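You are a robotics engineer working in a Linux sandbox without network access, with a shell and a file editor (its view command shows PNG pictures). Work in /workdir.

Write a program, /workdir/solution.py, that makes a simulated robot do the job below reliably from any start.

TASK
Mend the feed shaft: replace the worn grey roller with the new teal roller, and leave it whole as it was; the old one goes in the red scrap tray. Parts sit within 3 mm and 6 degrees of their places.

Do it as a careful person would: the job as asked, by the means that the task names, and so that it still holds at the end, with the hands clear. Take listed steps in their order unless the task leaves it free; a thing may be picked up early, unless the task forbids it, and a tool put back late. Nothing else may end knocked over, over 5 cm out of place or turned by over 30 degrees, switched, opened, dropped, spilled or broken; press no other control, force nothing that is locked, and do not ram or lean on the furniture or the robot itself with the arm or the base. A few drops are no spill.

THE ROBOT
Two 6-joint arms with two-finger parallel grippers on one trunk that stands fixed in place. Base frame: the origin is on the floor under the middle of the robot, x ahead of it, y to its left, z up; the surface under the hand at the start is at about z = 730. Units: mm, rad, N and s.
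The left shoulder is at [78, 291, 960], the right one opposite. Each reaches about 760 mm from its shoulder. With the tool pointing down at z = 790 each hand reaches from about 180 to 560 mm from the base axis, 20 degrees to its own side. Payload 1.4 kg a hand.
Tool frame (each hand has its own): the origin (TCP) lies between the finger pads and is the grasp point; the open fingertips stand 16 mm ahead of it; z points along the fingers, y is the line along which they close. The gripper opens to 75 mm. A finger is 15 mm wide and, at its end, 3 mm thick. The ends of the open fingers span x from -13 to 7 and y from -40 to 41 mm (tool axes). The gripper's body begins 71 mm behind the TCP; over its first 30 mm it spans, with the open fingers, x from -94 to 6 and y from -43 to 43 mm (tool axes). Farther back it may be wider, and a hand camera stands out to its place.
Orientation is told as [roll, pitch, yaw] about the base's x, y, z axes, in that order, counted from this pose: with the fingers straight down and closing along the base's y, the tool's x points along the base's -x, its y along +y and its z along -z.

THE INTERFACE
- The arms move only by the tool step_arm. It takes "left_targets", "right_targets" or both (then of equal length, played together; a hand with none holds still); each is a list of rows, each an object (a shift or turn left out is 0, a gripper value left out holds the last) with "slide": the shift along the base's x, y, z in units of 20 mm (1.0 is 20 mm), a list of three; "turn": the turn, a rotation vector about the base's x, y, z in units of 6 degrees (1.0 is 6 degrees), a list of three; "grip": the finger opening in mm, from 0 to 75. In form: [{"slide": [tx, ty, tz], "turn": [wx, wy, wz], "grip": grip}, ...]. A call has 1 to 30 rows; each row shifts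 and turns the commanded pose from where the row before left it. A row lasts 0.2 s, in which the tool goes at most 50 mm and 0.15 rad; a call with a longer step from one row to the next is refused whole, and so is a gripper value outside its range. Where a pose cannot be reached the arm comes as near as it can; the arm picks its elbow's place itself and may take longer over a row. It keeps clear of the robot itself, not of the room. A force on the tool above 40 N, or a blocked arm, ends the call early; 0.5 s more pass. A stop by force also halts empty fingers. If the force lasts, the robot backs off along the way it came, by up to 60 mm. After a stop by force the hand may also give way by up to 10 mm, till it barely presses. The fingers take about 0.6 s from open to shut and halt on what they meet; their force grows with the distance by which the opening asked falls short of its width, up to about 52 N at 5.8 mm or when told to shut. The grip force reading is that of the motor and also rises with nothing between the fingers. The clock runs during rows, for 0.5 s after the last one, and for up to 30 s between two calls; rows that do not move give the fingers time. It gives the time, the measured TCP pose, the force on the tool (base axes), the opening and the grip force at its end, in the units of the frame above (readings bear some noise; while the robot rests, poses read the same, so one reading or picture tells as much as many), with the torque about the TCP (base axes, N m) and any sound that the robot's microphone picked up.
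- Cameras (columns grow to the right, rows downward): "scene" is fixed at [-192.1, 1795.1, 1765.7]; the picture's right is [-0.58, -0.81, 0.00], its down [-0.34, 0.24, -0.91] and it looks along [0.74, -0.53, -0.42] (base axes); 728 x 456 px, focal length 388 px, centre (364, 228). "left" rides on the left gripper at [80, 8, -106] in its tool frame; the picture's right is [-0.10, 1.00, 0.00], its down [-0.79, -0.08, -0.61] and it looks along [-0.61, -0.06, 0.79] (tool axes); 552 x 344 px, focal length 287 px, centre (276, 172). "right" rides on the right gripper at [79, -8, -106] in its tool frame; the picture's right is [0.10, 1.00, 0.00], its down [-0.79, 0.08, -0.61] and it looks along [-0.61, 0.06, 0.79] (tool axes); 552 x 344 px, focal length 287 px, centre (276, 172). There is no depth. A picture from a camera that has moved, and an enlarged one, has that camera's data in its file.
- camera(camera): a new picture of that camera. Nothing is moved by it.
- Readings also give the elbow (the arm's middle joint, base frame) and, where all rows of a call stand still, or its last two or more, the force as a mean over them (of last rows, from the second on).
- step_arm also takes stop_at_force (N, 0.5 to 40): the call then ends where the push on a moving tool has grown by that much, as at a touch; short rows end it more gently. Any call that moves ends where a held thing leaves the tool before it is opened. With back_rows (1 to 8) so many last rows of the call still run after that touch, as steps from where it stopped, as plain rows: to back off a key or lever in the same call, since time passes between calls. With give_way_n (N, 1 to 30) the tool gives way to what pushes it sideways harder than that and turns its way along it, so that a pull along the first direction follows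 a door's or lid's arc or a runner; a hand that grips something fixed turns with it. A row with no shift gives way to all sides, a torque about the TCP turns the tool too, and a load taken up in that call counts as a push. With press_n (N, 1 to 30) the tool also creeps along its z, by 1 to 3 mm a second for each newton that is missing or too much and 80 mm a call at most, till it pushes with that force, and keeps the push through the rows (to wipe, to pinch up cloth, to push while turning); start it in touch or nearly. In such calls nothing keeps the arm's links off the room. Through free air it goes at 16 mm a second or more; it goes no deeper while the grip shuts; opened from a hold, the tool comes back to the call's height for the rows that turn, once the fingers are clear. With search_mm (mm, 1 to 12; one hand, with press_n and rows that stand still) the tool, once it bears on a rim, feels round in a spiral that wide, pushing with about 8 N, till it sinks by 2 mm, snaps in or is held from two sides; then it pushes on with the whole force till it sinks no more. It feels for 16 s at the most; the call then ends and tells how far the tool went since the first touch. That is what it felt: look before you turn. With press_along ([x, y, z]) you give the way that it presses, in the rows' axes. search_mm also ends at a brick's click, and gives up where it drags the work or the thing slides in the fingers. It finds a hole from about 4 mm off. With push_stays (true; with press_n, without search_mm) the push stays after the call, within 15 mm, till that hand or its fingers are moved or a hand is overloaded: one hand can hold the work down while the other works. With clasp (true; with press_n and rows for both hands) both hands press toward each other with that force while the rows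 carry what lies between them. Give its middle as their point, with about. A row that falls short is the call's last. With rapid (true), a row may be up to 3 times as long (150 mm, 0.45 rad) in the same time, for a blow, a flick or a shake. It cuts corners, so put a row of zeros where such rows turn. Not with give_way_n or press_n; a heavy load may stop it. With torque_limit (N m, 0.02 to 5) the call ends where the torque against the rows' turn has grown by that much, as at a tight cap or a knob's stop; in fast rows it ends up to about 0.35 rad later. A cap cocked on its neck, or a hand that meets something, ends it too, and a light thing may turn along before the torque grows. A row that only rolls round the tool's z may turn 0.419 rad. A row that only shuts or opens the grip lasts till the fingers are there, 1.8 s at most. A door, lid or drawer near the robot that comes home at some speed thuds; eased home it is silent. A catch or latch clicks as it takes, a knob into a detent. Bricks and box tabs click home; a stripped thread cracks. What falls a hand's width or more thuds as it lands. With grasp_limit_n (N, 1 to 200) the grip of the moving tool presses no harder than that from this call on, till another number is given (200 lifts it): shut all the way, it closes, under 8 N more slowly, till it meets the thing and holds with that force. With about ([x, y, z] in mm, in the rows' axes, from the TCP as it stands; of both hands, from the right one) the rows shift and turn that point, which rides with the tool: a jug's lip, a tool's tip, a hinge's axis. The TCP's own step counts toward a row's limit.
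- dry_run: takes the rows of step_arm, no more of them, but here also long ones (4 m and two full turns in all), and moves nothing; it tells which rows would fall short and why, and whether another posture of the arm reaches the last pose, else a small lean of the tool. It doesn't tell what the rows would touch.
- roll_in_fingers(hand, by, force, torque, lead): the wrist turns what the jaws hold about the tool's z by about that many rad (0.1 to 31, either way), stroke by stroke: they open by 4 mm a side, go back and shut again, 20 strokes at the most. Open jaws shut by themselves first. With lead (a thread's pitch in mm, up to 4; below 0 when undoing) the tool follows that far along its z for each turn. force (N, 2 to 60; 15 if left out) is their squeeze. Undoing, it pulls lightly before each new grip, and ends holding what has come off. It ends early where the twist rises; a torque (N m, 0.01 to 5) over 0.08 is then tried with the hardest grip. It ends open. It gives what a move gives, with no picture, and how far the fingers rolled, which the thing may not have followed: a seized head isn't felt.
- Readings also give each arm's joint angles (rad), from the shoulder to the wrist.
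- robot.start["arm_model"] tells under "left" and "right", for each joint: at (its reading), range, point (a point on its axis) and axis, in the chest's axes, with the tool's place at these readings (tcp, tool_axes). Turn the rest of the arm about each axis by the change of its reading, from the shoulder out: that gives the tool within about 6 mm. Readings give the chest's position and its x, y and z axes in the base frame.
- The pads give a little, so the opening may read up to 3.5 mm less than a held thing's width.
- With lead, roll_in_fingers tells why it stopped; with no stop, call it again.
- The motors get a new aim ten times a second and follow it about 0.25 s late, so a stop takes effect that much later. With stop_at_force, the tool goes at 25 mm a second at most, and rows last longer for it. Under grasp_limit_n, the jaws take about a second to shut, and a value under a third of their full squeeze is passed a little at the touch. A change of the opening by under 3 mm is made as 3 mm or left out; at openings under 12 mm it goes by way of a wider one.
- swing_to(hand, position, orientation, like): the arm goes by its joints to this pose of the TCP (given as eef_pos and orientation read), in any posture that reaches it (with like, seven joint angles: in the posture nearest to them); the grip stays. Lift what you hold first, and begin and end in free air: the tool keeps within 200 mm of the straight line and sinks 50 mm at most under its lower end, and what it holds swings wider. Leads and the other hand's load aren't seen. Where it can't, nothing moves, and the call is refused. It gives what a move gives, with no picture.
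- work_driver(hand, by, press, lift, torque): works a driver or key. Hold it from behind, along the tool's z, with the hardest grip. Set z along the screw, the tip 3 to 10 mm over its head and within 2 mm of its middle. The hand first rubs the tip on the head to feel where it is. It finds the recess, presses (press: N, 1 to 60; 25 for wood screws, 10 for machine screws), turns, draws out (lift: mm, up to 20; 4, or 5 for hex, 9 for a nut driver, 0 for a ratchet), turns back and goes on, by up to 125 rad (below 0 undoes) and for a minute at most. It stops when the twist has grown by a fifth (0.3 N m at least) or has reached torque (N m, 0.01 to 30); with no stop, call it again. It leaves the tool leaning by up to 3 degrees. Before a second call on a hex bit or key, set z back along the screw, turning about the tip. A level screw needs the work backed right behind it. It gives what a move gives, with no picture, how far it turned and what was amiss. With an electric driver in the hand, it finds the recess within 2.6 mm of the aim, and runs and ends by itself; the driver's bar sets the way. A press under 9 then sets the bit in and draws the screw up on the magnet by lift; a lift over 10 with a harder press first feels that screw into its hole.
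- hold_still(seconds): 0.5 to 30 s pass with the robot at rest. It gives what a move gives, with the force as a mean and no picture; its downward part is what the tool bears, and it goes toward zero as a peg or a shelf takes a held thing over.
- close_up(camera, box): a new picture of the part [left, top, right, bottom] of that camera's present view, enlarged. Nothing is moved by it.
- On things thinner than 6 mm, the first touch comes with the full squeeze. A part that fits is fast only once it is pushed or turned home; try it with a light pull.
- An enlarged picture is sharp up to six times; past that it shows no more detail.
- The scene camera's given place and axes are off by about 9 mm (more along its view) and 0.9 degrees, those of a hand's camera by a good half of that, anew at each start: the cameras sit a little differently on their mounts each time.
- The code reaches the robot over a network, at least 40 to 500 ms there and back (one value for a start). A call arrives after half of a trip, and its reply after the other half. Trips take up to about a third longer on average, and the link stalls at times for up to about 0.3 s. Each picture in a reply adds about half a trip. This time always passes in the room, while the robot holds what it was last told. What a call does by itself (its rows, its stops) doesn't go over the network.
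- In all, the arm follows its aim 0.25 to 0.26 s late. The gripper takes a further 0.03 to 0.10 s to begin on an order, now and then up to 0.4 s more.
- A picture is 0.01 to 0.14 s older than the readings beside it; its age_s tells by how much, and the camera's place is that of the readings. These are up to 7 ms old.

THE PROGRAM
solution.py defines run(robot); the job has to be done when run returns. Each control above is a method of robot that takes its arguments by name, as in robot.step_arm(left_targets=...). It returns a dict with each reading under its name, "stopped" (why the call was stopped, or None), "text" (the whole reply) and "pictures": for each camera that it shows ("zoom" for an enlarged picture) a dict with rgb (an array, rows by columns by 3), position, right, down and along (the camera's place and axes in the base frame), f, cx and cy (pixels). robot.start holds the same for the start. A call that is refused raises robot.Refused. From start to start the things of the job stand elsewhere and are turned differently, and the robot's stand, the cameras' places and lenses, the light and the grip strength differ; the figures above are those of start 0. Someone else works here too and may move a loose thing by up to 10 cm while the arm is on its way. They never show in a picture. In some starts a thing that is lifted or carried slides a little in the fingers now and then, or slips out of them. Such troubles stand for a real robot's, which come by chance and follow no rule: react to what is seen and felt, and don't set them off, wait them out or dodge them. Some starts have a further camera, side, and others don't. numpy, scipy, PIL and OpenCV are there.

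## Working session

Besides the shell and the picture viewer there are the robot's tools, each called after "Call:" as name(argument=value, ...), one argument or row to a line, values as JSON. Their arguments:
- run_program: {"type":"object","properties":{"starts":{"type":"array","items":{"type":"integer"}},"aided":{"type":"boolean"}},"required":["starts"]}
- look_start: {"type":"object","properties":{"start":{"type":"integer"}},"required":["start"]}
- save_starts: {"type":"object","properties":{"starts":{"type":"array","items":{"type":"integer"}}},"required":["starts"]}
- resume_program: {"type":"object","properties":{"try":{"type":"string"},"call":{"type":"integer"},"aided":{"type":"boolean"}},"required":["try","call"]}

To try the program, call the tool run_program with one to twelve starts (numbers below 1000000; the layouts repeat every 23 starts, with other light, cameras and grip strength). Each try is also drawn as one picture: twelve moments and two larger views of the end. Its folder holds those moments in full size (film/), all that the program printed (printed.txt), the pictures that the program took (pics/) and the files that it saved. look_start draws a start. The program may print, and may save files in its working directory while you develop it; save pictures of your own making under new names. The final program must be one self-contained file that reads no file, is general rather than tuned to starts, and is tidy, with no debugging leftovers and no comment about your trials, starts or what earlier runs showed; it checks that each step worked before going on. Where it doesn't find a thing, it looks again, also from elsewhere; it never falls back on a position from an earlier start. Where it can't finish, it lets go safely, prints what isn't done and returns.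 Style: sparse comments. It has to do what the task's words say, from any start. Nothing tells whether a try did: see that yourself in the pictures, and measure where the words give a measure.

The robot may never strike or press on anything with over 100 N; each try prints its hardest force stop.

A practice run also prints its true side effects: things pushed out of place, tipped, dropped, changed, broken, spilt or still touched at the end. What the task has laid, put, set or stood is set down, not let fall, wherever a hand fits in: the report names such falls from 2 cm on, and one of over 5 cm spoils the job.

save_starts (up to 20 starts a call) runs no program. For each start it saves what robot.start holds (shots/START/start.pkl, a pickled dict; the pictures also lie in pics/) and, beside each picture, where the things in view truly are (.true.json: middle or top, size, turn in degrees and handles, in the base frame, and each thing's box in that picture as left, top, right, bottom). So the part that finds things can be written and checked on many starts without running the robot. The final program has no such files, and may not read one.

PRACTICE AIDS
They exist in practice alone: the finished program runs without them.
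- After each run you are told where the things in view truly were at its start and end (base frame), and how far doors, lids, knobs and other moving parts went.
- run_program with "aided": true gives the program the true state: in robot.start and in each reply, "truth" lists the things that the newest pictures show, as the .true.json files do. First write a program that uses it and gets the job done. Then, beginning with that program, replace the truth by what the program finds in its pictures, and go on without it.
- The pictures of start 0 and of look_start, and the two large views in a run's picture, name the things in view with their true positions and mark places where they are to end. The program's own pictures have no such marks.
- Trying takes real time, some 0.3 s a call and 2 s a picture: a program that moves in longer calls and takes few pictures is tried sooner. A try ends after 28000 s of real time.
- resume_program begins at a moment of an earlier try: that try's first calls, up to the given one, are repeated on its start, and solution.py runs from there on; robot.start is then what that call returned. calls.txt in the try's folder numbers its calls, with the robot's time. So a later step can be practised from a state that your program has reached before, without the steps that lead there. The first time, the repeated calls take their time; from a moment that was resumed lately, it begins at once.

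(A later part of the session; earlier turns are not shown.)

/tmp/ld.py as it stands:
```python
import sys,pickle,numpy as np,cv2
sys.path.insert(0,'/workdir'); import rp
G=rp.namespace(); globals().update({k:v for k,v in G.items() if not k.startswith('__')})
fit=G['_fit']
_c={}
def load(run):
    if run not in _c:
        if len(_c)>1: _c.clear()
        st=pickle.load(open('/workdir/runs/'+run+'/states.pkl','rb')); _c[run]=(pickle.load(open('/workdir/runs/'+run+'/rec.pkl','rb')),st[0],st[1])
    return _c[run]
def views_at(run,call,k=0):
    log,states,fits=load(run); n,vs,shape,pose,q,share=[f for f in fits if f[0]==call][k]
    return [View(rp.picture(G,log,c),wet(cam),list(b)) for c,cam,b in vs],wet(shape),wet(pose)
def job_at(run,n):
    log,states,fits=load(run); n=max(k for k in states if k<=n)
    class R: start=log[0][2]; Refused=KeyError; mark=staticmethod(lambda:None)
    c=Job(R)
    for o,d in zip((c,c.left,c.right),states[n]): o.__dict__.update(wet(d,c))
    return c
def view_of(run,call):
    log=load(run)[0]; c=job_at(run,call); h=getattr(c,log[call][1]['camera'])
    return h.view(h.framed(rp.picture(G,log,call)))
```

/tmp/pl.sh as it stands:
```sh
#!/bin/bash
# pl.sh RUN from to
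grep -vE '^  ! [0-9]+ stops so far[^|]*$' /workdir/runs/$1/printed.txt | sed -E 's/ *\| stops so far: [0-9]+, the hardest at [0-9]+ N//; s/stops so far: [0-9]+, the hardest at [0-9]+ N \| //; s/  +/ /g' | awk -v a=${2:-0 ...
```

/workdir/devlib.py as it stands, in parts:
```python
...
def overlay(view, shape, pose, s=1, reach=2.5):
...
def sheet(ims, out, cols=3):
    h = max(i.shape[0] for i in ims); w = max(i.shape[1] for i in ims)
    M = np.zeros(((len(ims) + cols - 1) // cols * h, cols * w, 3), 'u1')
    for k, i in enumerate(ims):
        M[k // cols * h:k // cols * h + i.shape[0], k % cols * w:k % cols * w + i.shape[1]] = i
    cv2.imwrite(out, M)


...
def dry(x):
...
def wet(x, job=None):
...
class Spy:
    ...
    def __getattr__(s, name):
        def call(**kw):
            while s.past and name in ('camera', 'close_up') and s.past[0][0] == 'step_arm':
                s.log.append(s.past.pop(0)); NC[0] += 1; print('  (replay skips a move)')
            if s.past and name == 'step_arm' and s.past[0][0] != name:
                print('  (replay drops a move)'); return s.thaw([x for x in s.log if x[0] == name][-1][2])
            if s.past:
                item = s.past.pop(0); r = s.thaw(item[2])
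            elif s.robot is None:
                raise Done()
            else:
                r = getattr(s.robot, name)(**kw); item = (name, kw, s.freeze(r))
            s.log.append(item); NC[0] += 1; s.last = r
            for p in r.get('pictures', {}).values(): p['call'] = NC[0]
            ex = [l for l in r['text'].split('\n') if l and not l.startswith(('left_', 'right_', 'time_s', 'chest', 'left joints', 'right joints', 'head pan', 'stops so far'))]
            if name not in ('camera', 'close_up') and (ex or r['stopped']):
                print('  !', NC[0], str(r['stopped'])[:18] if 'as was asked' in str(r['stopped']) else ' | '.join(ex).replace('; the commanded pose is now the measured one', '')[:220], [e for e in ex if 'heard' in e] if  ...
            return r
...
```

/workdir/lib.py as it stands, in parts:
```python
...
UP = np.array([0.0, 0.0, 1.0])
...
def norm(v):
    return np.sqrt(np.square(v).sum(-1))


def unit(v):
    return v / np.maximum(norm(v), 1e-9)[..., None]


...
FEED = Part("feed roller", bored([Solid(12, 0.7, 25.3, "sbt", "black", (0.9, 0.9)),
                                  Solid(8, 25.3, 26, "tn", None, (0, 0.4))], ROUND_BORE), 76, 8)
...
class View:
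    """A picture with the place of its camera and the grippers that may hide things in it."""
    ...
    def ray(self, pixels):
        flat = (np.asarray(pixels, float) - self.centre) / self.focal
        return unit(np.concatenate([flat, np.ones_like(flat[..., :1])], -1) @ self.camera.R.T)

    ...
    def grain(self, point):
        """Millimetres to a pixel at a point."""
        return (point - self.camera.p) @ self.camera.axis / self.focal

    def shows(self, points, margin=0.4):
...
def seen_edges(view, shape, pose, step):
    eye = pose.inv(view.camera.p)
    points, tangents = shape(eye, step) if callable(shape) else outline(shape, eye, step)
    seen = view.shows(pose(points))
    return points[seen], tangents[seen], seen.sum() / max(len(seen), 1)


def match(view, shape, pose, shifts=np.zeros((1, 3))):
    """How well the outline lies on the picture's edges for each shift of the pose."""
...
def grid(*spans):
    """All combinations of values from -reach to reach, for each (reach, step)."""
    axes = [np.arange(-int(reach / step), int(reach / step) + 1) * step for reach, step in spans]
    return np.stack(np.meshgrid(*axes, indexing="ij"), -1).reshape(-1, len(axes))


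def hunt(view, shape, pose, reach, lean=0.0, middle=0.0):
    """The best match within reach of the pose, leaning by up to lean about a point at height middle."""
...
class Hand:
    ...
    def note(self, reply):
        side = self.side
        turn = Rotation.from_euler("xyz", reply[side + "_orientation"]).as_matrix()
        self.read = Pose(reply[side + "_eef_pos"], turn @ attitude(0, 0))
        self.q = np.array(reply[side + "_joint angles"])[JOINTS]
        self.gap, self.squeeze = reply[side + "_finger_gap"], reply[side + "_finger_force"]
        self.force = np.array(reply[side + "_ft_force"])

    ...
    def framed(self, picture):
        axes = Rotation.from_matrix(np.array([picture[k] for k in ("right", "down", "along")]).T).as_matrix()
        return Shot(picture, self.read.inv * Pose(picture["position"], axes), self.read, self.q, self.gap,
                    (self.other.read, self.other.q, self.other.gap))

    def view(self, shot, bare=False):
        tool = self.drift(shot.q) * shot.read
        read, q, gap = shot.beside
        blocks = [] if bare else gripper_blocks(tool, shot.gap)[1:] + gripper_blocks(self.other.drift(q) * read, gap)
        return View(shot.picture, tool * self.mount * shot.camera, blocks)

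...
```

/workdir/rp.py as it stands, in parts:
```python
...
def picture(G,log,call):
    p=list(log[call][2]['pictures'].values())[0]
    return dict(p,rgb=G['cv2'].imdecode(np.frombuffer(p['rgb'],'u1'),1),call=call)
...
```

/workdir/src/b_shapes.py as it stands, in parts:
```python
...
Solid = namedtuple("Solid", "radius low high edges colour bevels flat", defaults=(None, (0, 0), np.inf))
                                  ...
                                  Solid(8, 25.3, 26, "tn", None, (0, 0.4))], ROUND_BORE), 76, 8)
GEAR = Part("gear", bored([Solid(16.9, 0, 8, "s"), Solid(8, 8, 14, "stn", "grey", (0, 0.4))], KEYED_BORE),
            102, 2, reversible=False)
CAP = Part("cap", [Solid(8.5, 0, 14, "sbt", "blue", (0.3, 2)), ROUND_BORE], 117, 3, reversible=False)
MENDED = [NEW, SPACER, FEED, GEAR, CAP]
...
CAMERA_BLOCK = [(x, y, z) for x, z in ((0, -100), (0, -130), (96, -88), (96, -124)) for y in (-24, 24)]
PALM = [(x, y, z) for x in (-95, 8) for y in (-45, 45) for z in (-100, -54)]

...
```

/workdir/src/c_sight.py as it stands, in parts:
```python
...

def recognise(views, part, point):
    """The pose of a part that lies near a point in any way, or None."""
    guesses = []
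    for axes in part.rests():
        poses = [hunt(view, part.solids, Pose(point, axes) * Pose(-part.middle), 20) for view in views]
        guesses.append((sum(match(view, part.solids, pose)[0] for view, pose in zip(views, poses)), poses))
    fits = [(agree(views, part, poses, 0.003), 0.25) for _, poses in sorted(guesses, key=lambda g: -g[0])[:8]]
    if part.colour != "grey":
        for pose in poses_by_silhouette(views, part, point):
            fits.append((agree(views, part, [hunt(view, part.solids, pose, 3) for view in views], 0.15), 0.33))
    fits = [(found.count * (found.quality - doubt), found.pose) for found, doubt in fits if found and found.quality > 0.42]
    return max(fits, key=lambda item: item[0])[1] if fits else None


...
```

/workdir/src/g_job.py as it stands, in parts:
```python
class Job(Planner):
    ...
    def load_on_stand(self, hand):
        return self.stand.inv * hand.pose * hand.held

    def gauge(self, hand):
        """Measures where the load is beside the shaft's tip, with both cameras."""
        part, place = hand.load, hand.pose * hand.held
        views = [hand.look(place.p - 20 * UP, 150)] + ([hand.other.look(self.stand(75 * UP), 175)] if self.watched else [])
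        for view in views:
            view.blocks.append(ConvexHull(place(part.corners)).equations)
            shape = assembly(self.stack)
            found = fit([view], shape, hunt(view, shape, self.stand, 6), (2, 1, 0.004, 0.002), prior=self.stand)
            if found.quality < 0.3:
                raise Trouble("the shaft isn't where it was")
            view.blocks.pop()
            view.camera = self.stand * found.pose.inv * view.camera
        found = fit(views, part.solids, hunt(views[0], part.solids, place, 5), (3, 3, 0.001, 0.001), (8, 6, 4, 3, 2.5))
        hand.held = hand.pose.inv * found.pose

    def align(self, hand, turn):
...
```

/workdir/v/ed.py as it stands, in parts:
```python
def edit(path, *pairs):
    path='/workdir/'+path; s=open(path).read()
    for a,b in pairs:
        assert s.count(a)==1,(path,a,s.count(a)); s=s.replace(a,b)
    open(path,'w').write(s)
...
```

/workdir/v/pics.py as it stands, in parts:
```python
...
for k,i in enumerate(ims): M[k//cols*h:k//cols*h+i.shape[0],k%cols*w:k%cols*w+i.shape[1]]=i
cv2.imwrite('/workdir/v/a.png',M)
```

```bash
cd /workdir && /tmp/pl.sh 041_start5 300 520 | grep -vE "stopped in row . \( \[\]" | cut -c1-150; cat > /tmp/t.py <<'E'
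exec(open('/tmp/ld.py').read())
cases=pickle.load(open('/tmp/loads.pkl','rb')); ims=[]
for s,n,part,tool,before,(pic,cam,blocks) in cases:
    if (s,n) in ((5,314),(5,336),(5,447),(5,481),(12,164),(2,205),(9,426),(13,541)):
        part=wet(part); v=View(pic,wet(cam),blocks); c=job_at('041_start%d'%s,n); h=c.left if c.left.load else c.right
        im=overlay(v,part.solids,wet(tool)*h.held)[:,100:450].copy(); cv2.putText(im,'%d %d'%(s,n),(3,14),0,.5,(0,255,255)); ims.append(im)
sheet(ims,'/workdir/v/a.png',4)
E
python3 /tmp/t.py
```

```text
[302] sight_stand q [0.84] F [-0. -0. 2.] gap 74.5
[304] see_load <[ 7.8 -4. 20.6] tilt [-24.7 14.6] z-0.86 yaw 149> q [0.97 0.96] F [-0. 1. 2.] gap 15.5
[307] gauge <[ -0.4 -0.4 131.8] tilt [0.4 0.5] yaw 0> q [0.86 0.8 0.58] F [-1. 1. 1.] gap 15.5
[311] gauge <[ -0.1 1.3 128.6] tilt [0.1 0.2] yaw -0> q [0.81 0.83 0.69] F [-1. -1. 2.] gap 15.5
 ! 312 the left tool went since the first touch: [0.6, -0.5, -1.7] 
[312] feel_down <[ -1.3 3.1 125.6] tilt [ 4.5 -1.3] yaw 0> q [] F [ 2. -1. 8.] gap 15.5
[314] see_load <[ 9.7 -5.2 19.2] tilt [-32.3 19. ] z-0.76 yaw 149> q [0.55 0.95] F [-4. 1. -0.] gap 15.5
[317] gauge <[ 15.9 -5.4 121.6] tilt [-3.4 1.5] yaw -1> q [0.82 0.78 0.57] F [ 3. -1. -0.] gap 15.5
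[321] gauge <[ 15.9 -4.1 121.5] tilt [-4.1 0.6] yaw -0> q [0.77 0.78 0.64] F [-2. 0. 3.] gap 15.5
[325] gauge <[ 0. 3.2 126.2] tilt [ 0.5 -0.2] yaw 0> q [0.33 0.33 0.65] F [-1. 1. 5.] gap 15.5
[329] gauge <[ -5.7 -1. 131.5] tilt [ 0.8 -0.5] yaw 0> q [0.88 0.8 0.68] F [-3. 1. 1.] gap 15.5
[333] gauge <[ -1.4 -0.7 127.7] tilt [0.2 0.1] yaw -0> q [0.84 0.76 0.68] F [1. 1. 1.] gap 15.5
 ! 334 the left tool went since the first touch: [0.5, 0.4, -2.3] 
[334] feel_down <[ -5.1 -0.3 124.4] tilt [ 6.2 -2. ] yaw 0> q [] F [ 3. -1. 6.] gap 15.5
[336] see_load <[ 19.3 -11.8 19.2] tilt [-37.2 21.8] z-0.66 yaw 149> q [0.47 0.19 0.73] F [-2. 0. -0.] gap 15.5
[339] gauge <[ 8. -3.2 125.7] tilt [-2.2 0.9] yaw -1> q [0.36 0.32 0.69] F [ 4. -4. -1.] gap 15.5
[343] gauge <[ 17.3 -6.3 116.7] tilt [-3.6 1.4] yaw -0> q [0.85 0.83 0.61] F [0. 0. 2.] gap 15.5
[347] gauge <[ 2.4 -3.2 125.1] tilt [-1.1 0.7] yaw 0> q [0.87 0.83 0.73] F [0. 0. 2.] gap 15.5
[351] gauge <[ 0.9 -2. 125.3] tilt [-0.3 0.3] yaw -0> q [0.86 0.83 0.69] F [-0. 1. 1.] gap 15.5
[355] gauge <[ -1.3 0.9 127.7] tilt [-0.3 0.2] yaw -0> q [0.86 0.84 0.63] F [0. 0. 2.] gap 15.5
 ! 356 the left tool went since the first touch: [-1.4, 0.7, -1.3] 
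[356] feel_down <[ -5.9 1.5 117.1] tilt [ 4.7 -2.1] yaw -0> q [] F [-3. -0. 6.] gap 15.5
[359] sight_stand q [0.73] F [ 2. -1. -1.] gap 35.5
[359] seated True q [0.83]
[359] press_cap L
[363] sight_stand q [0.81] F [-4. 2. -1.] gap 0.0
 ! 377 stopped in row 4 (left hand): the force on the tool passed its limit at 40 N (the readings are from after the stop) 
Setback: the cap hasn't snapped home
[379] recover
[388] find_stand <[456.6 66.8 731.7] tilt [-0. -0.1] yaw 169> [514.37 273.61 734. ] 5 q [0.93 0.93]
[388] press_cap L
[391] sight_stand q [0.87] F [ 1. -1. 0.] gap 0.0
 ! 402 stopped in row 2 (left hand): the force on the tool passed its limit at 47 N (the readings are from after the stop) 
Setback: the cap hasn't snapped home
[404] recover
[413] find_stand <[457.6 67.6 731.8] tilt [-0.1 -0. ] yaw 169> [514.37 273.61 734. ] 5 q [0.89 0.89]
[413] take_off cap
[416] sight_stand q [0.75] F [-0. -1. 2.] gap 37.0
[424] hold_stand <[434.1 45. 759.4] tilt [34.5 31.8] z-0.57 yaw -47> q [] F [-1. 0. 11.] gap 0.0
[425] sight_stand q [0.79] F [-0. 0. -0.] gap 37.0
[432] close_on q [] F [ 2. -1. 1.] gap 16.0
 ! 434 heard: snap 
 ! 440 heard: pop 
[440] pull_cap q [] F [-0. 0. -1.] gap 16.0
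[445] set_down L <[401.3 136.5 730.1] tilt [-0.3 -0.5] yaw 153>
[447] see_load <[ 1.5 0.4 14. ] tilt [-28. 4.9] z-0.87 yaw 169> q [0.64 0.71] F [ 0. -0. 2.] gap 16.0
[451] touch_down 4.5 q [] F [-2. 0. 2.] gap 16.0
[454] sight True <[403.1 135.1 735.2] tilt [-0.3 -0.5] yaw 153> q [0.74] F [ 0. -1. -2.] gap 35.9
[454] pick L cap G(yaw -190 pitch 30)
[457] sight True <[402.6 136.2 735. ] tilt [-0. -0.] yaw 164> q [0.78] F [ 0. -1. -1.] gap 35.9
[463] close_on q [] F [-1. 2. 0.] gap 15.3
[465] see_load <[ 7.5 -1. 20.1] tilt [-28.5 5.1] z-0.86 yaw 169> q [0.96 0.95] F [ 0. -0. -3.] gap 15.3
[465] put_on L
[469] sight_stand q [0.87] F [-0. -1. 2.] gap 75.0
[471] see_load <[ 7.7 -1.1 21. ] tilt [-28.5 5.1] z-0.86 yaw 169> q [0.75 0.79] F [-0. 0. 1.] gap 15.3
[474] gauge <[ 1.5 -0.2 130.8] tilt [ 0.2 -1. ] yaw 0> q [0.78 0.85 0.63] F [-0. 0. 1.] gap 15.5
[478] gauge <[ 0.5 0.5 128.3] tilt [-0.2 -0.5] yaw 0> q [0.77 0.83 0.54] F [0. 0. 2.] gap 15.5
 ! 479 the left tool went since the first touch: [-3.7, 2.4, -7.2] | stopped in row 3 (left hand): it sank and bears again, or is held from two sides 
[479] feel_down <[ 1.7 -1.8 120.8] tilt [ 4.1 -2.5] yaw 1> q [] F [-1. 0. 2.] gap 15.5
[481] see_load <[10. -1.4 20.4] tilt [-34.6 6.1] z-0.79 yaw 169> q [0.64 0.9 ] F [-1. 1. 0.] gap 15.5
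[484] gauge <[ 0.7 -0.3 126.9] tilt [-0.7 0.3] yaw 0> q [0.84 0.84 0.77] F [ 2. -2. -0.] gap 15.5
[488] gauge <[ 0.6 0.4 129. ] tilt [-0.5 0.4] yaw 0> q [0.84 0.84 0.82] F [ 1. -0. 1.] gap 15.5
 ! 489 the left tool went since the first touch: [-0.2, 0.0, -0.3] 
[489] feel_down <[ -1.1 -0.6 117.9] tilt [1.2 0.8] yaw -0> q [] F [-1. 1. 7.] gap 15.5
[492] sight_stand q [0.71] F [ 3. -2. -1.] gap 35.5
[492] seated True q [0.57]
[492] press_cap L
[496] sight_stand q [0.8] F [ 1. -1. 1.] gap 0.0
 ! 511 stopped in row 3 (left hand): the force on the tool passed its limit at 44 N (the readings are from after the stop) 
Setback: the cap hasn't snapped home
[513] recover
```

View /workdir/v/a.png

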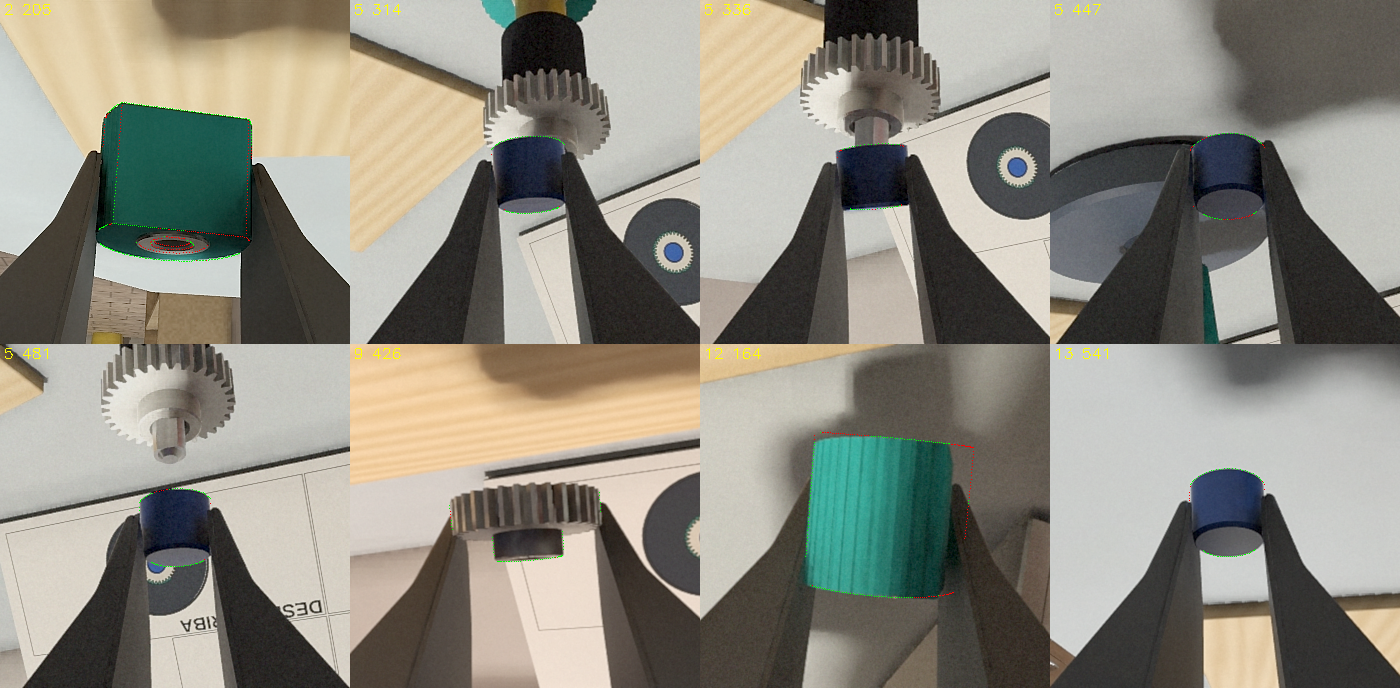

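```bash
cd /workdir && cat > /tmp/t.py <<'E'
exec(open('/tmp/ld.py').read())
import re
ims=[]
for s in (2,3,5,9,12,13,18):
    run='041_start%d'%s; log,states,fits=load(run); out=[]; last=None
    for l in open('runs/'+run+'/printed.txt'):
        m=re.match(r'\[(\d+)\] +gauge',l)
        if m: last=int(m.group(1))
        m=re.match(r'\[(\d+)\] +feel_down <\[(.*?)\]',l)
        if m and last:
            vs,shape,pose=views_at(run,last,-1); cnt=[]
            for v in vs:
                P,T,share=seen_edges(v,shape,pose,3*v.grain(pose.p)); cnt.append('%d/%.2f'%(len(P),share))
            c=job_at(run,last); h=c.left if c.left.load else c.right
            ang=np.degrees(np.arccos(unit(pose.p-vs[-1].camera.p)@h.other.pose.axis))
            out.append('%d %s %s z%s a%.0f'%(last,h.load.name[:4],' '.join(cnt),m.group(2).split()[-1],ang))
            if (s,last) in ((5,311),(5,478),(3,374),(3,281),(13,197),(2,last if h.load is FEED else 0)): ims.append(overlay(vs[-1],shape,pose))
            last=None
    print(s,' | '.join(out))
sheet(ims,'/workdir/v/a.png',3)
E
python3 /tmp/t.py
```

```text
2 
3 
5 
9 
12 
13 
18 Traceback (most recent call last):
  File "/tmp/t.py", line 20, in <module>
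    sheet(ims,'/workdir/v/a.png',3)
    ~~~~~^^^^^^^^^^^^^^^^^^^^^^^^^^
  File "<string>", line 1779, in sheet
ValueError: max() iterable argument is empty
```

View /workdir/v/a.png

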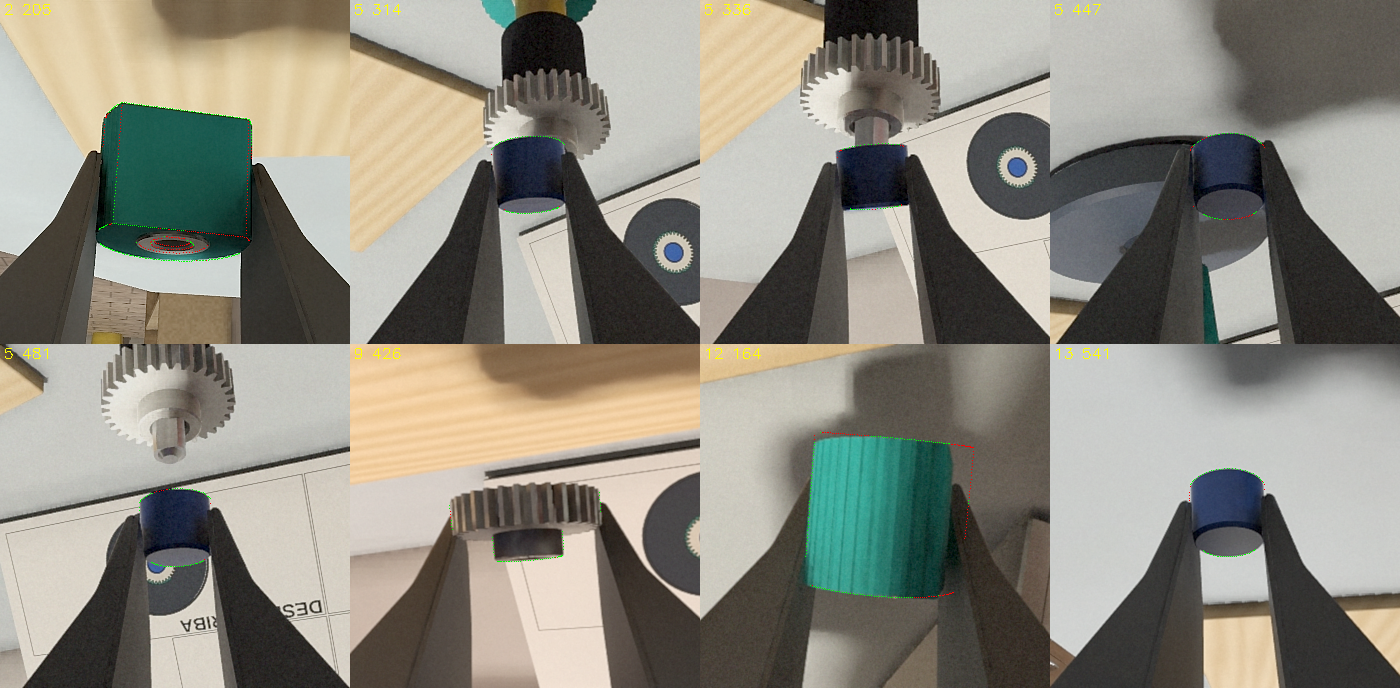

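```bash
cd /workdir && sed -i 's/feel_down <\\\[/feel_down +<\\[/' /tmp/t.py && python3 /tmp/t.py
```

```text
2 222 new  276/0.85 98/0.38 z48.3 a52 | 328 spac 73/0.77 17/0.33 z60.2 a52 | 361 feed 136/0.86 29/0.27 z76.8 a51 | 394 gear 93/0.95 2/0.04 z102.1 a51 | 427 cap 50/0.85 19/0.39 z117. a51
3 202 new  226/0.82 75/0.29 z49.9 a51 | 281 spac 65/0.71 22/0.42 z60.8 a51 | 308 feed 143/0.89 31/0.29 z77.1 a51 | 345 gear 100/0.96 4/0.08 z100.6 a51 | 374 cap 45/0.76 22/0.46 z117.3 a51
5 200 new  230/0.87 71/0.27 z49.2 a52 | 228 spac 80/0.84 32/0.62 z61.5 a52 | 255 feed 142/0.88 50/0.48 z77.2 a52 | 284 gear 103/0.93 13/0.27 z102.4 a52 | 311 cap 41/0.69 31/0.65 z125.6 a51 | 333 cap 46/0.78 30/0.62 z124.4 a52 | 355 cap 48/0.84 41/0.85 z117.1 a52 | 478 cap 45/0.76 32/0.67 z120.8 a53 | 488 cap 47/0.80 32/0.67 z117.9 a53
9 326 new  227/0.84 79/0.30 z104.6 a53 | 364 spac 67/0.72 27/0.52 z60.4 a51 | 393 feed 143/0.89 46/0.44 z77.8 a51 | 472 gear 21/0.81 4/0.08 z123.4 a53 | 490 gear 23/0.82 5/0.10 z97.2 a53
12 215 new  267/0.90 97/0.38 z50. a53 | 243 spac 66/0.70 30/0.58 z60.5 a52 | 274 feed 122/0.79 51/0.49 z74.9 a52 | 301 gear 110/0.98 17/0.35 z100.7 a52 | 328 cap 51/0.86 32/0.67 z116.1 a53
13 197 new  225/0.86 90/0.34 z96.7 a51 | 240 spac 75/0.78 27/0.52 z61.8 a51 | 269 feed 147/0.86 37/0.34 z77.8 a52 | 296 gear 94/0.89 10/0.21 z102.7 a52 | 323 cap 46/0.78 28/0.58 z117.6 a52 | 439 cap 35/0.59 26/0.53 z117.8 a52 | 554 cap 46/0.78 31/0.65 z117.3 a51
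18 182 new  220/0.85 0/0.00 z120.2 a52 | 196 new  219/0.84 0/0.00 z119.4 a52
```

View /workdir/v/a.png

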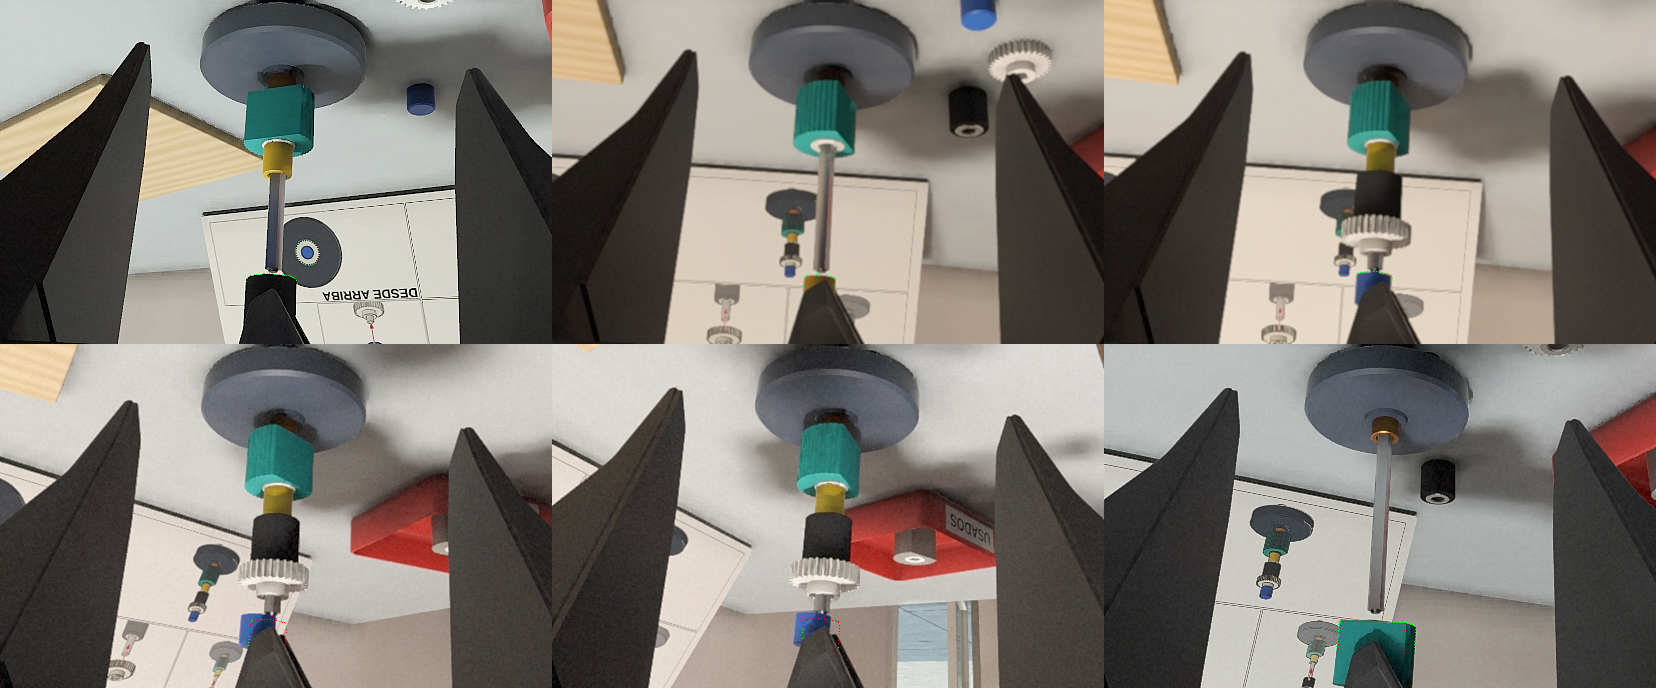

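```bash
cd /workdir && cat > /tmp/t.py <<'E'
exec(open('/tmp/ld.py').read())
ims=[]
for run,call in (('041_start3',2),('041_start3',8),('041_start9',2)):
    log=load(run)[0]; call=next(i for i in range(call,99) if log[i][0]=='camera'); c=job_at(run,40); h=getattr(c,log[call][1]['camera']); c0=job_at(run,call); h0=getattr(c0,h.side); h0.mount=h.mount
    v=h0.view(h0.framed(rp.picture(G,log,call))); im=v.rgb[...,::-1].copy()
    px=grid((270,6),(168,6))+[276,172]; P=v.camera.p+300*v.ray(px)
    for u in px[~v.shows(P)]: cv2.circle(im,tuple(map(int,u)),1,(0,0,255),-1)
    ims.append(im)
sheet(ims,'/workdir/v/a.png',3)
E
python3 /tmp/t.py
```

```text
(no output)
```

View /workdir/v/a.png

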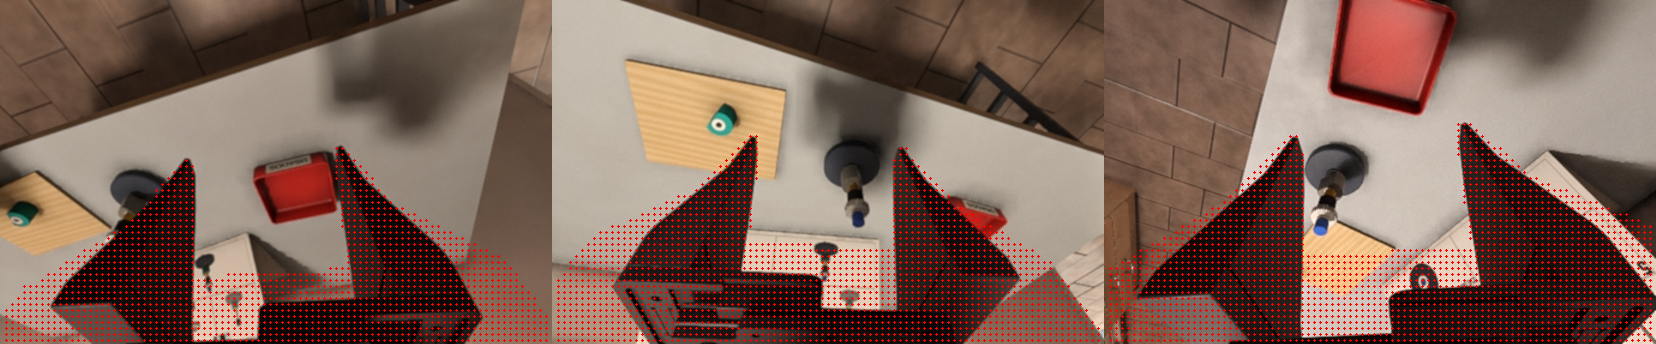

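```bash
cd /workdir && cp -r src /tmp/src_041 && cat /tmp/ed.py && cat >> /tmp/ld.py <<'E'
import re
RUNS=['041_start%d'%s for s in (2,3,5,9,10,12,13,18)]
def events(run,name):
    return [(int(m.group(1)),l.strip()) for l in open('/workdir/runs/'+run+'/printed.txt') if (m:=re.match(r'\[(\d+)\] +'+name+r'\b',l))]
def replayer(run,n):
    """job in its state after call n, whose picture calls return the following recorded pictures"""
    log=load(run)[0]; c=job_at(run,n); pos=[n]
    def nxt(**k):
        pos[0]+=1
        while log[pos[0]][0]=='step_arm': pos[0]+=1
        return {'pictures':{list(log[pos[0]][2]['pictures'])[0]:rp.picture(G,log,pos[0])}}
    class R: camera=close_up=staticmethod(nxt); mark=staticmethod(lambda:None)
    for h in c.hands:
        h.robot=R; h.note([r for nm,k,r in log[:n+1] if nm=='step_arm'][-1])
    R.job=c; G['FITS'].clear(); G['QUIET'][0]=True
    return c
def label(im,t,x=1):
    m=int(im.shape[1]*(1-x)/2); im=im[:,m:im.shape[1]-m].copy(); cv2.putText(im,t,(3,14),0,.5,(0,255,255)); return im
def last_fit(k=-1):
    n,vs,shape,r=G['FITS'][k]; return vs,shape,r
E
python3 - <<'E'
import sys; sys.path.insert(0,'/tmp')
from ed import *
edit('src/b_shapes.py',("for z in (-100, -54)]","for z in (-100, -61)]"))
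edit('src/g_job.py',('''        found = fit(views, part.solids, hunt(views[0], part.solids, place, 5), (3, 3, 0.001, 0.001), (8, 6, 4, 3, 2.5))
        hand.held = hand.pose.inv * found.pose
''','''        spread = (3, 3, 0.001, 0.001)
        place = fit(views[:1], part.solids, hunt(views[0], part.solids, place, 5), spread).pose
        if self.watched:
            shifts = grid((12, 0.5)) * unit(place(part.middle) - views[0].camera.p)
            place += shifts[np.argmax(match(views[1], part.solids, place, shifts) - (norm(shifts) / 40) ** 2)]
        hand.held = hand.pose.inv * fit(views, part.solids, place, spread, (4, 3, 2.5)).pose
'''))
E
./build.sh >/dev/null; cat > /tmp/tg.py <<'E'
exec(open('/tmp/ld.py').read())
ims=[]; D={}
for run in RUNS:
    log=load(run)[0]
    for n,l in events(run,'gauge'):
        k=2 if log[n-1][0]=='close_up' and log[n-1][1]['camera']!=log[n][1]['camera'] else 1
        c=replayer(run,n-k); h=c.left if c.left.load else c.right; part=h.load
        c.gauge(h); new=c.load_on_stand(h); old=job_at(run,n); old=old.load_on_stand(getattr(old,h.side))
        vs,shape,r=last_fit(); one=last_fit(-2)[2]; ray=unit(r.pose.p-wet(dry(vs[0][1])).p)
        v=View(rp.picture(G,log,vs[-1][0]),vs[-1][1],vs[-1][2]); q1=fit([v],shape,r.pose,(.01,.01,.001,.001),(2.5,))
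        D.setdefault(part.name,[]).append((run[9:],round((r.pose.p-one.pose.p)@ray,1)))
        if norm(new.p-old.p)>1.2 or q1.quality<0.45:
            print(run[4:],n,part.name[:6],old.p.round(1),new.p.round(1),'q %.2f q1 %.2f n%d'%(r.quality,q1.quality,q1.count))
            ims.append(label(overlay(v,shape,r.pose)[200:],'%s %d'%(run[9:],n),.35))
for k,x in D.items(): print(k,' '.join('%s:%s'%a for a in x))
sheet(ims,'/workdir/v/a.png',9)
E
python3 /tmp/tg.py
```

```text
def edit(path, *pairs):
    path='/workdir/'+path; s=open(path).read()
    for a,b in pairs:
        assert s.count(a)==1,(path,a,s.count(a)); s=s.replace(a,b)
    open(path,'w').write(s)
def between(path,a,b,new):
    path='/workdir/'+path; s=open(path).read(); i=s.index(a); j=s.index(b,i) if b else len(s); open(path,'w').write(s[:i]+new+s[j:])
start2 218 new te [ -0.8  -1.7 128.7] [  1.1  -1.3 129.1] q 0.42 q1 0.43 n117
start2 222 new te [  0.6  -0.1 127.7] [  1.9   0.  128.1] q 0.49 q1 0.38 n123
start2 324 spacer [ -2.8  -0.  132.1] [ -3.2  -1.5 133. ] q 0.73 q1 0.93 n30
start2 419 cap [ -2.   -1.1 133.2] [ -1.3   1.8 131.7] q 0.96 q1 0.97 n31
start3 281 spacer [ -0.1   1.1 128.7] [ -0.7  -0.  128.6] q 0.46 q1 0.82 n28
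start3 337 gear [ -2.4  -0.8 131.7] [ -0.3  -1.5 132.5] q 0.58 q1 0.53 n19
start5 224 spacer [ -0.6  -0.4 132.4] [ -0.6  -0.4 132.4] q 0.59 q1 0.38 n32
start5 228 spacer [  0.1  -0.2 128.5] [  0.1  -0.2 128.5] q 0.61 q1 0.38 n32
start5 307 cap [ -0.4  -0.4 131.8] [ -4.4   2.3 129.1] q 0.76 q1 1.00 n32
start5 311 cap [ -0.1   1.3 128.6] [ -4.2   4.  125.8] q 0.75 q1 1.00 n33
start5 317 cap [ 15.9  -5.4 121.6] [ 11.6  -1.5 119.6] q 0.87 q1 1.00 n34
start5 321 cap [ 15.9  -4.1 121.5] [ 11.7  -0.5 119.5] q 0.89 q1 1.00 n34
start5 329 cap [ -5.7  -1.  131.5] [-10.    1.9 129.8] q 0.72 q1 1.00 n33
start5 333 cap [ -1.4  -0.7 127.7] [ -5.2   1.8 126.2] q 0.86 q1 0.97 n32
start5 343 cap [ 17.3  -6.3 116.7] [ 20.1  -8.3 117.2] q 0.71 q1 0.97 n33
start5 347 cap [  2.4  -3.2 125.1] [  6.3  -5.6 125.9] q 0.79 q1 0.88 n33
start5 351 cap [  0.9  -2.  125.3] [  5.5  -4.9 126.1] q 0.75 q1 0.94 n32
start5 355 cap [ -1.3   0.9 127.7] [  4.3  -2.5 128.5] q 0.79 q1 0.94 n33
start5 474 cap [  1.5  -0.2 130.8] [ -2.8   0.7 128.3] q 0.71 q1 0.94 n32
start5 478 cap [  0.5   0.5 128.3] [ -3.6   1.5 125.9] q 0.71 q1 0.75 n32
start9 322 new te [ -2.7   0.6 132.8] [ -2.7   0.3 133. ] q 0.58 q1 0.33 n115
start9 360 spacer [ -2.    0.4 133.3] [ -1.3  -0.5 133.9] q 0.55 q1 0.32 n25
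start9 364 spacer [ -0.2  -0.2 125.8] [  0.8  -1.5 126.6] q 0.59 q1 0.31 n26
start9 460 gear [ -0.7   1.8 128.7] [ -1.1   0.6 128.3] q 0.63 q1 0.29 n17
start9 464 gear [  2.    0.5 128.9] [  1.7  -0.4 128.6] q 0.74 q1 0.37 n19
start9 468 gear [  1.6   4.8 129.2] [  0.3  -0.5 127.6] q 0.62 q1 0.42 n19
start9 472 gear [  0.8   4.  129.3] [  0.9   4.5 129.5] q 0.47 q1 0.24 n41
start9 478 gear [ -5.9  -6.1 122. ] [ -5.6  -3.8 122.4] q 0.52 q1 0.38 n42
start9 482 gear [ -4.7  -4.  123.1] [ -4.2  -1.6 123.7] q 0.48 q1 0.26 n42
start9 486 gear [ -1.7  -3.6 123.9] [ -1.    1.1 125.2] q 0.38 q1 0.12 n41
start9 490 gear [  0.4  -1.6 128.1] [ -0.5  -4.7 127.1] q 0.63 q1 0.43 n23
start10 382 new te [ -2.5   2.8 133.1] [ -1.5   2.6 133.6] q 0.52 q1 0.34 n114
start10 386 new te [  0.3  -0.3 128.8] [  1.1  -0.6 129.1] q 0.51 q1 0.37 n118
start10 410 spacer [  2.2   1.1 128.9] [  3.3   1.3 129.4] q 0.56 q1 0.29 n34
start10 414 spacer [  0.6   0.8 130.4] [  0.6   0.8 130.4] q 0.56 q1 0.39 n33
start10 443 feed r [ -1.    0.3 132.8] [ -0.3   0.4 133. ] q 0.55 q1 0.44 n50
start10 472 gear [ -4.9  -1.2 125.6] [ -1.3  -0.  127.2] q 0.66 q1 0.59 n22
start12 324 cap [  1.9   0.9 128.5] [ -0.3   1.9 127. ] q 0.81 q1 0.97 n32
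start13 236 spacer [  1.7   0.7 134. ] [  1.8   0.8 133.9] q 0.55 q1 0.36 n25
start18 178 new te [ -2.8  -0.4 131.9] [ -4.1   7.6 134.9] q 0.46 q1 0.45 n76
start18 182 new te [ -0.5   0.4 130.1] [ -1.8   8.8 133.3] q 0.49 q1 0.45 n86
start18 188 new te [ -2.8   4.1 128.7] [ -3.4   7.8 129.9] q 0.47 q1 0.19 n86
start18 192 new te [  0.7   5.9 123.3] [  0.1   9.1 124.3] q 0.47 q1 0.34 n106
start18 196 new te [ -0.5   1.5 127.5] [ -0.5   5.5 128.7] q 0.53 q1 0.38 n93
new teal roller 2:-2.4 2:-2.3 2:-1.7 3:-0.9 3:-1.4 5:-1.6 5:-1.6 5:-1.6 9:-0.4 9:-2.7 10:-1.2 10:-1.1 12:-1.6 12:-1.4 13:1.1 13:-1.3 18:-7.5 18:-9.1 18:-3.9 18:-3.7 18:-4.1
spacer 2:-1.8 2:-1.8 3:-1.5 3:-1.9 3:0.8 3:-1.4 3:1.2 5:-0.8 5:-0.7 9:-0.8 9:-0.9 10:-0.2 10:-0.0 12:-0.1 12:0.1 13:-0.9 13:-1.0
feed roller 2:-0.3 2:-0.2 2:-0.2 3:-0.2 3:0.2 5:1.0 5:0.6 9:0.6 9:0.6 10:2.6 10:0.9 12:0.4 12:0.6 13:-0.0 13:-0.1
gear 2:-0.9 2:-1.4 2:-0.7 3:-3.4 3:-2.3 3:-3.0 3:-2.5 5:-1.2 5:-0.9 9:-0.5 9:-0.8 9:-0.6 9:-5.9 9:-0.2 9:2.6 9:0.6 9:1.6 9:-4.1 10:-2.1 10:-3.6 10:-3.0 10:-0.7 12:-0.4 12:-1.2 13:-0.6 13:-1.5
cap 2:3.3 2:3.3 2:2.5 3:2.7 3:2.4 5:4.1 5:4.2 5:3.8 5:3.7 5:2.6 5:4.1 5:3.5 5:-1.0 5:-6.5 5:-5.3 5:-6.2 5:-6.2 5:3.7 5:3.5 5:3.1 5:2.0 10:5.0 10:4.1 12:4.0 12:3.7 13:3.3 13:2.3 13:2.8 13:2.8 13:2.8 13:3.7 13:2.1
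```

View /workdir/v/a.png

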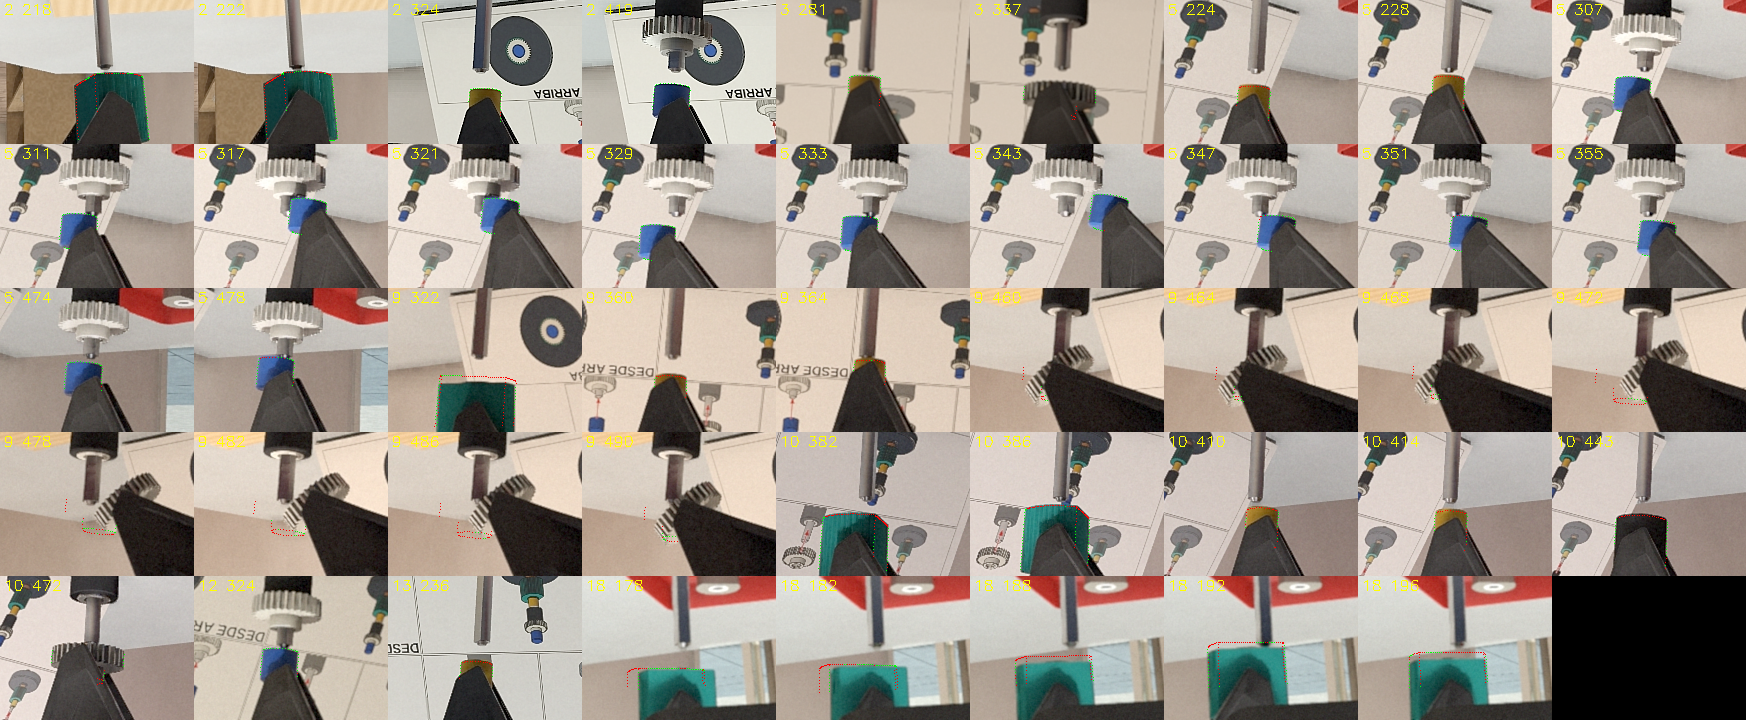

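```bash
cd /workdir && python3 - <<'E'
import sys; sys.path.insert(0,'/tmp')
from ed import *
edit('src/g_job.py',('''        if self.watched:
            shifts = grid((12, 0.5)) * unit(place(part.middle) - views[0].camera.p)
            place += shifts[np.argmax(match(views[1], part.solids, place, shifts) - (norm(shifts) / 40) ** 2)]
        hand.held = hand.pose.inv * fit(views, part.solids, place, spread, (4, 3, 2.5)).pose
''','''        if self.watched:
            place = cross_check(*views, part, place)
        hand.held = hand.pose.inv * place
'''))
edit('src/c_sight.py',('''def recognise(views''','''def cross_check(view, side_view, part, pose):
    """Corrects how far from one camera a part is by the bearing that a second camera has on it."""
    ray = unit(pose(part.middle) - view.camera.p)
    shifts = grid((12, 0.5), (4, 0.5)) @ [ray, UP]
    best = pose + shifts[np.argmax(match(side_view, part.solids, pose, shifts) - (norm(shifts) / 40) ** 2)]
    seen = fit([side_view], part.solids, best, (0.5, 0.5, 0.001, 0.001), (3, 2.5)).pose.p
    across = np.cross(seen - side_view.camera.p, UP)
    pose += ray * ((seen - pose.p) @ across) / (ray @ across)
    return pose + UP * (seen - pose.p) / 2


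def recognise(views'''))
edit('src/b_shapes.py',('"blue", (0.3, 2))','"blue", (0.3, 1.2))'),('Solid(8, 8, 14, "stn"','Solid(8, 8, 14, "sbtn"'))
E
./build.sh >/dev/null; cat > /tmp/tg.py <<'E'
exec(open('/tmp/ld.py').read())
ims=[]; D={}
for run in RUNS:
    log=load(run)[0]
    for n,l in events(run,'gauge'):
        if run[9:]=='9' and n>450: continue
        k=2 if log[n-1][0]=='close_up' and log[n-1][1]['camera']!=log[n][1]['camera'] else 1
        c=replayer(run,n-k); h=c.left if c.left.load else c.right; part=h.load
        c.gauge(h); new=c.load_on_stand(h); old=job_at(run,n); old=old.load_on_stand(getattr(old,h.side))
        vs,shape,r=last_fit(); v0,_,one=last_fit(-2); P=h.pose*h.held; ray=unit(P.p-v0[0][1].p)
        v=View(rp.picture(G,log,vs[-1][0]),vs[-1][1],vs[-1][2]); depth=(P.p-one.pose.p)[:2]@ray[:2]/(ray[:2]@ray[:2])
        D.setdefault(part.name,[]).append((run[9:],round(depth,1),round(2*(r.pose.p-P.p)[2],1)))
        if norm((new.p-old.p)[:2])>1.5 and part is not CAP or r.quality<0.55:
            print(run[4:],n,part.name[:6],old.p.round(1),new.p.round(1),'q %.2f q1 %.2f n%d'%(one.quality,r.quality,r.count))
            ims.append(label(overlay(v,shape,r.pose)[200:],'%s %d'%(run[9:],n),.35))
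for k,x in D.items(): print(k,' '.join('%s:%s/%s'%a for a in x))
sheet([cv2.resize(i,None,fx=1.3,fy=1.3) for i in ims],'/workdir/v/a.png',7)
E
python3 /tmp/tg.py
```

```text
start2 218 new te [ -0.8  -1.7 128.7] [  1.3  -1.4 129.1] q 0.64 q1 0.76 n117
start2 324 spacer [ -2.8  -0.  132.1] [ -3.1  -1.5 133. ] q 0.60 q1 0.93 n30
start3 281 spacer [ -0.1   1.1 128.7] [ -0.9  -0.6 128.7] q 0.28 q1 0.82 n28
start3 337 gear [ -2.4  -0.8 131.7] [ -0.4  -1.4 132.7] q 0.59 q1 0.42 n26
start3 341 gear [  1.7  -0.7 127. ] [  1.8  -0.7 128.2] q 0.59 q1 0.55 n22
start3 345 gear [  0.4  -0.5 130.3] [  0.5  -0.4 129.4] q 0.57 q1 0.52 n29Traceback (most recent call last):
  File "/tmp/tg.py", line 9, in <module>
    c.gauge(h); new=c.load_on_stand(h); old=job_at(run,n); old=old.load_on_stand(getattr(old,h.side))
    ~~~~~~~^^^
  File "<string>", line 1597, in gauge
Trouble: the shaft isn't where it was
```

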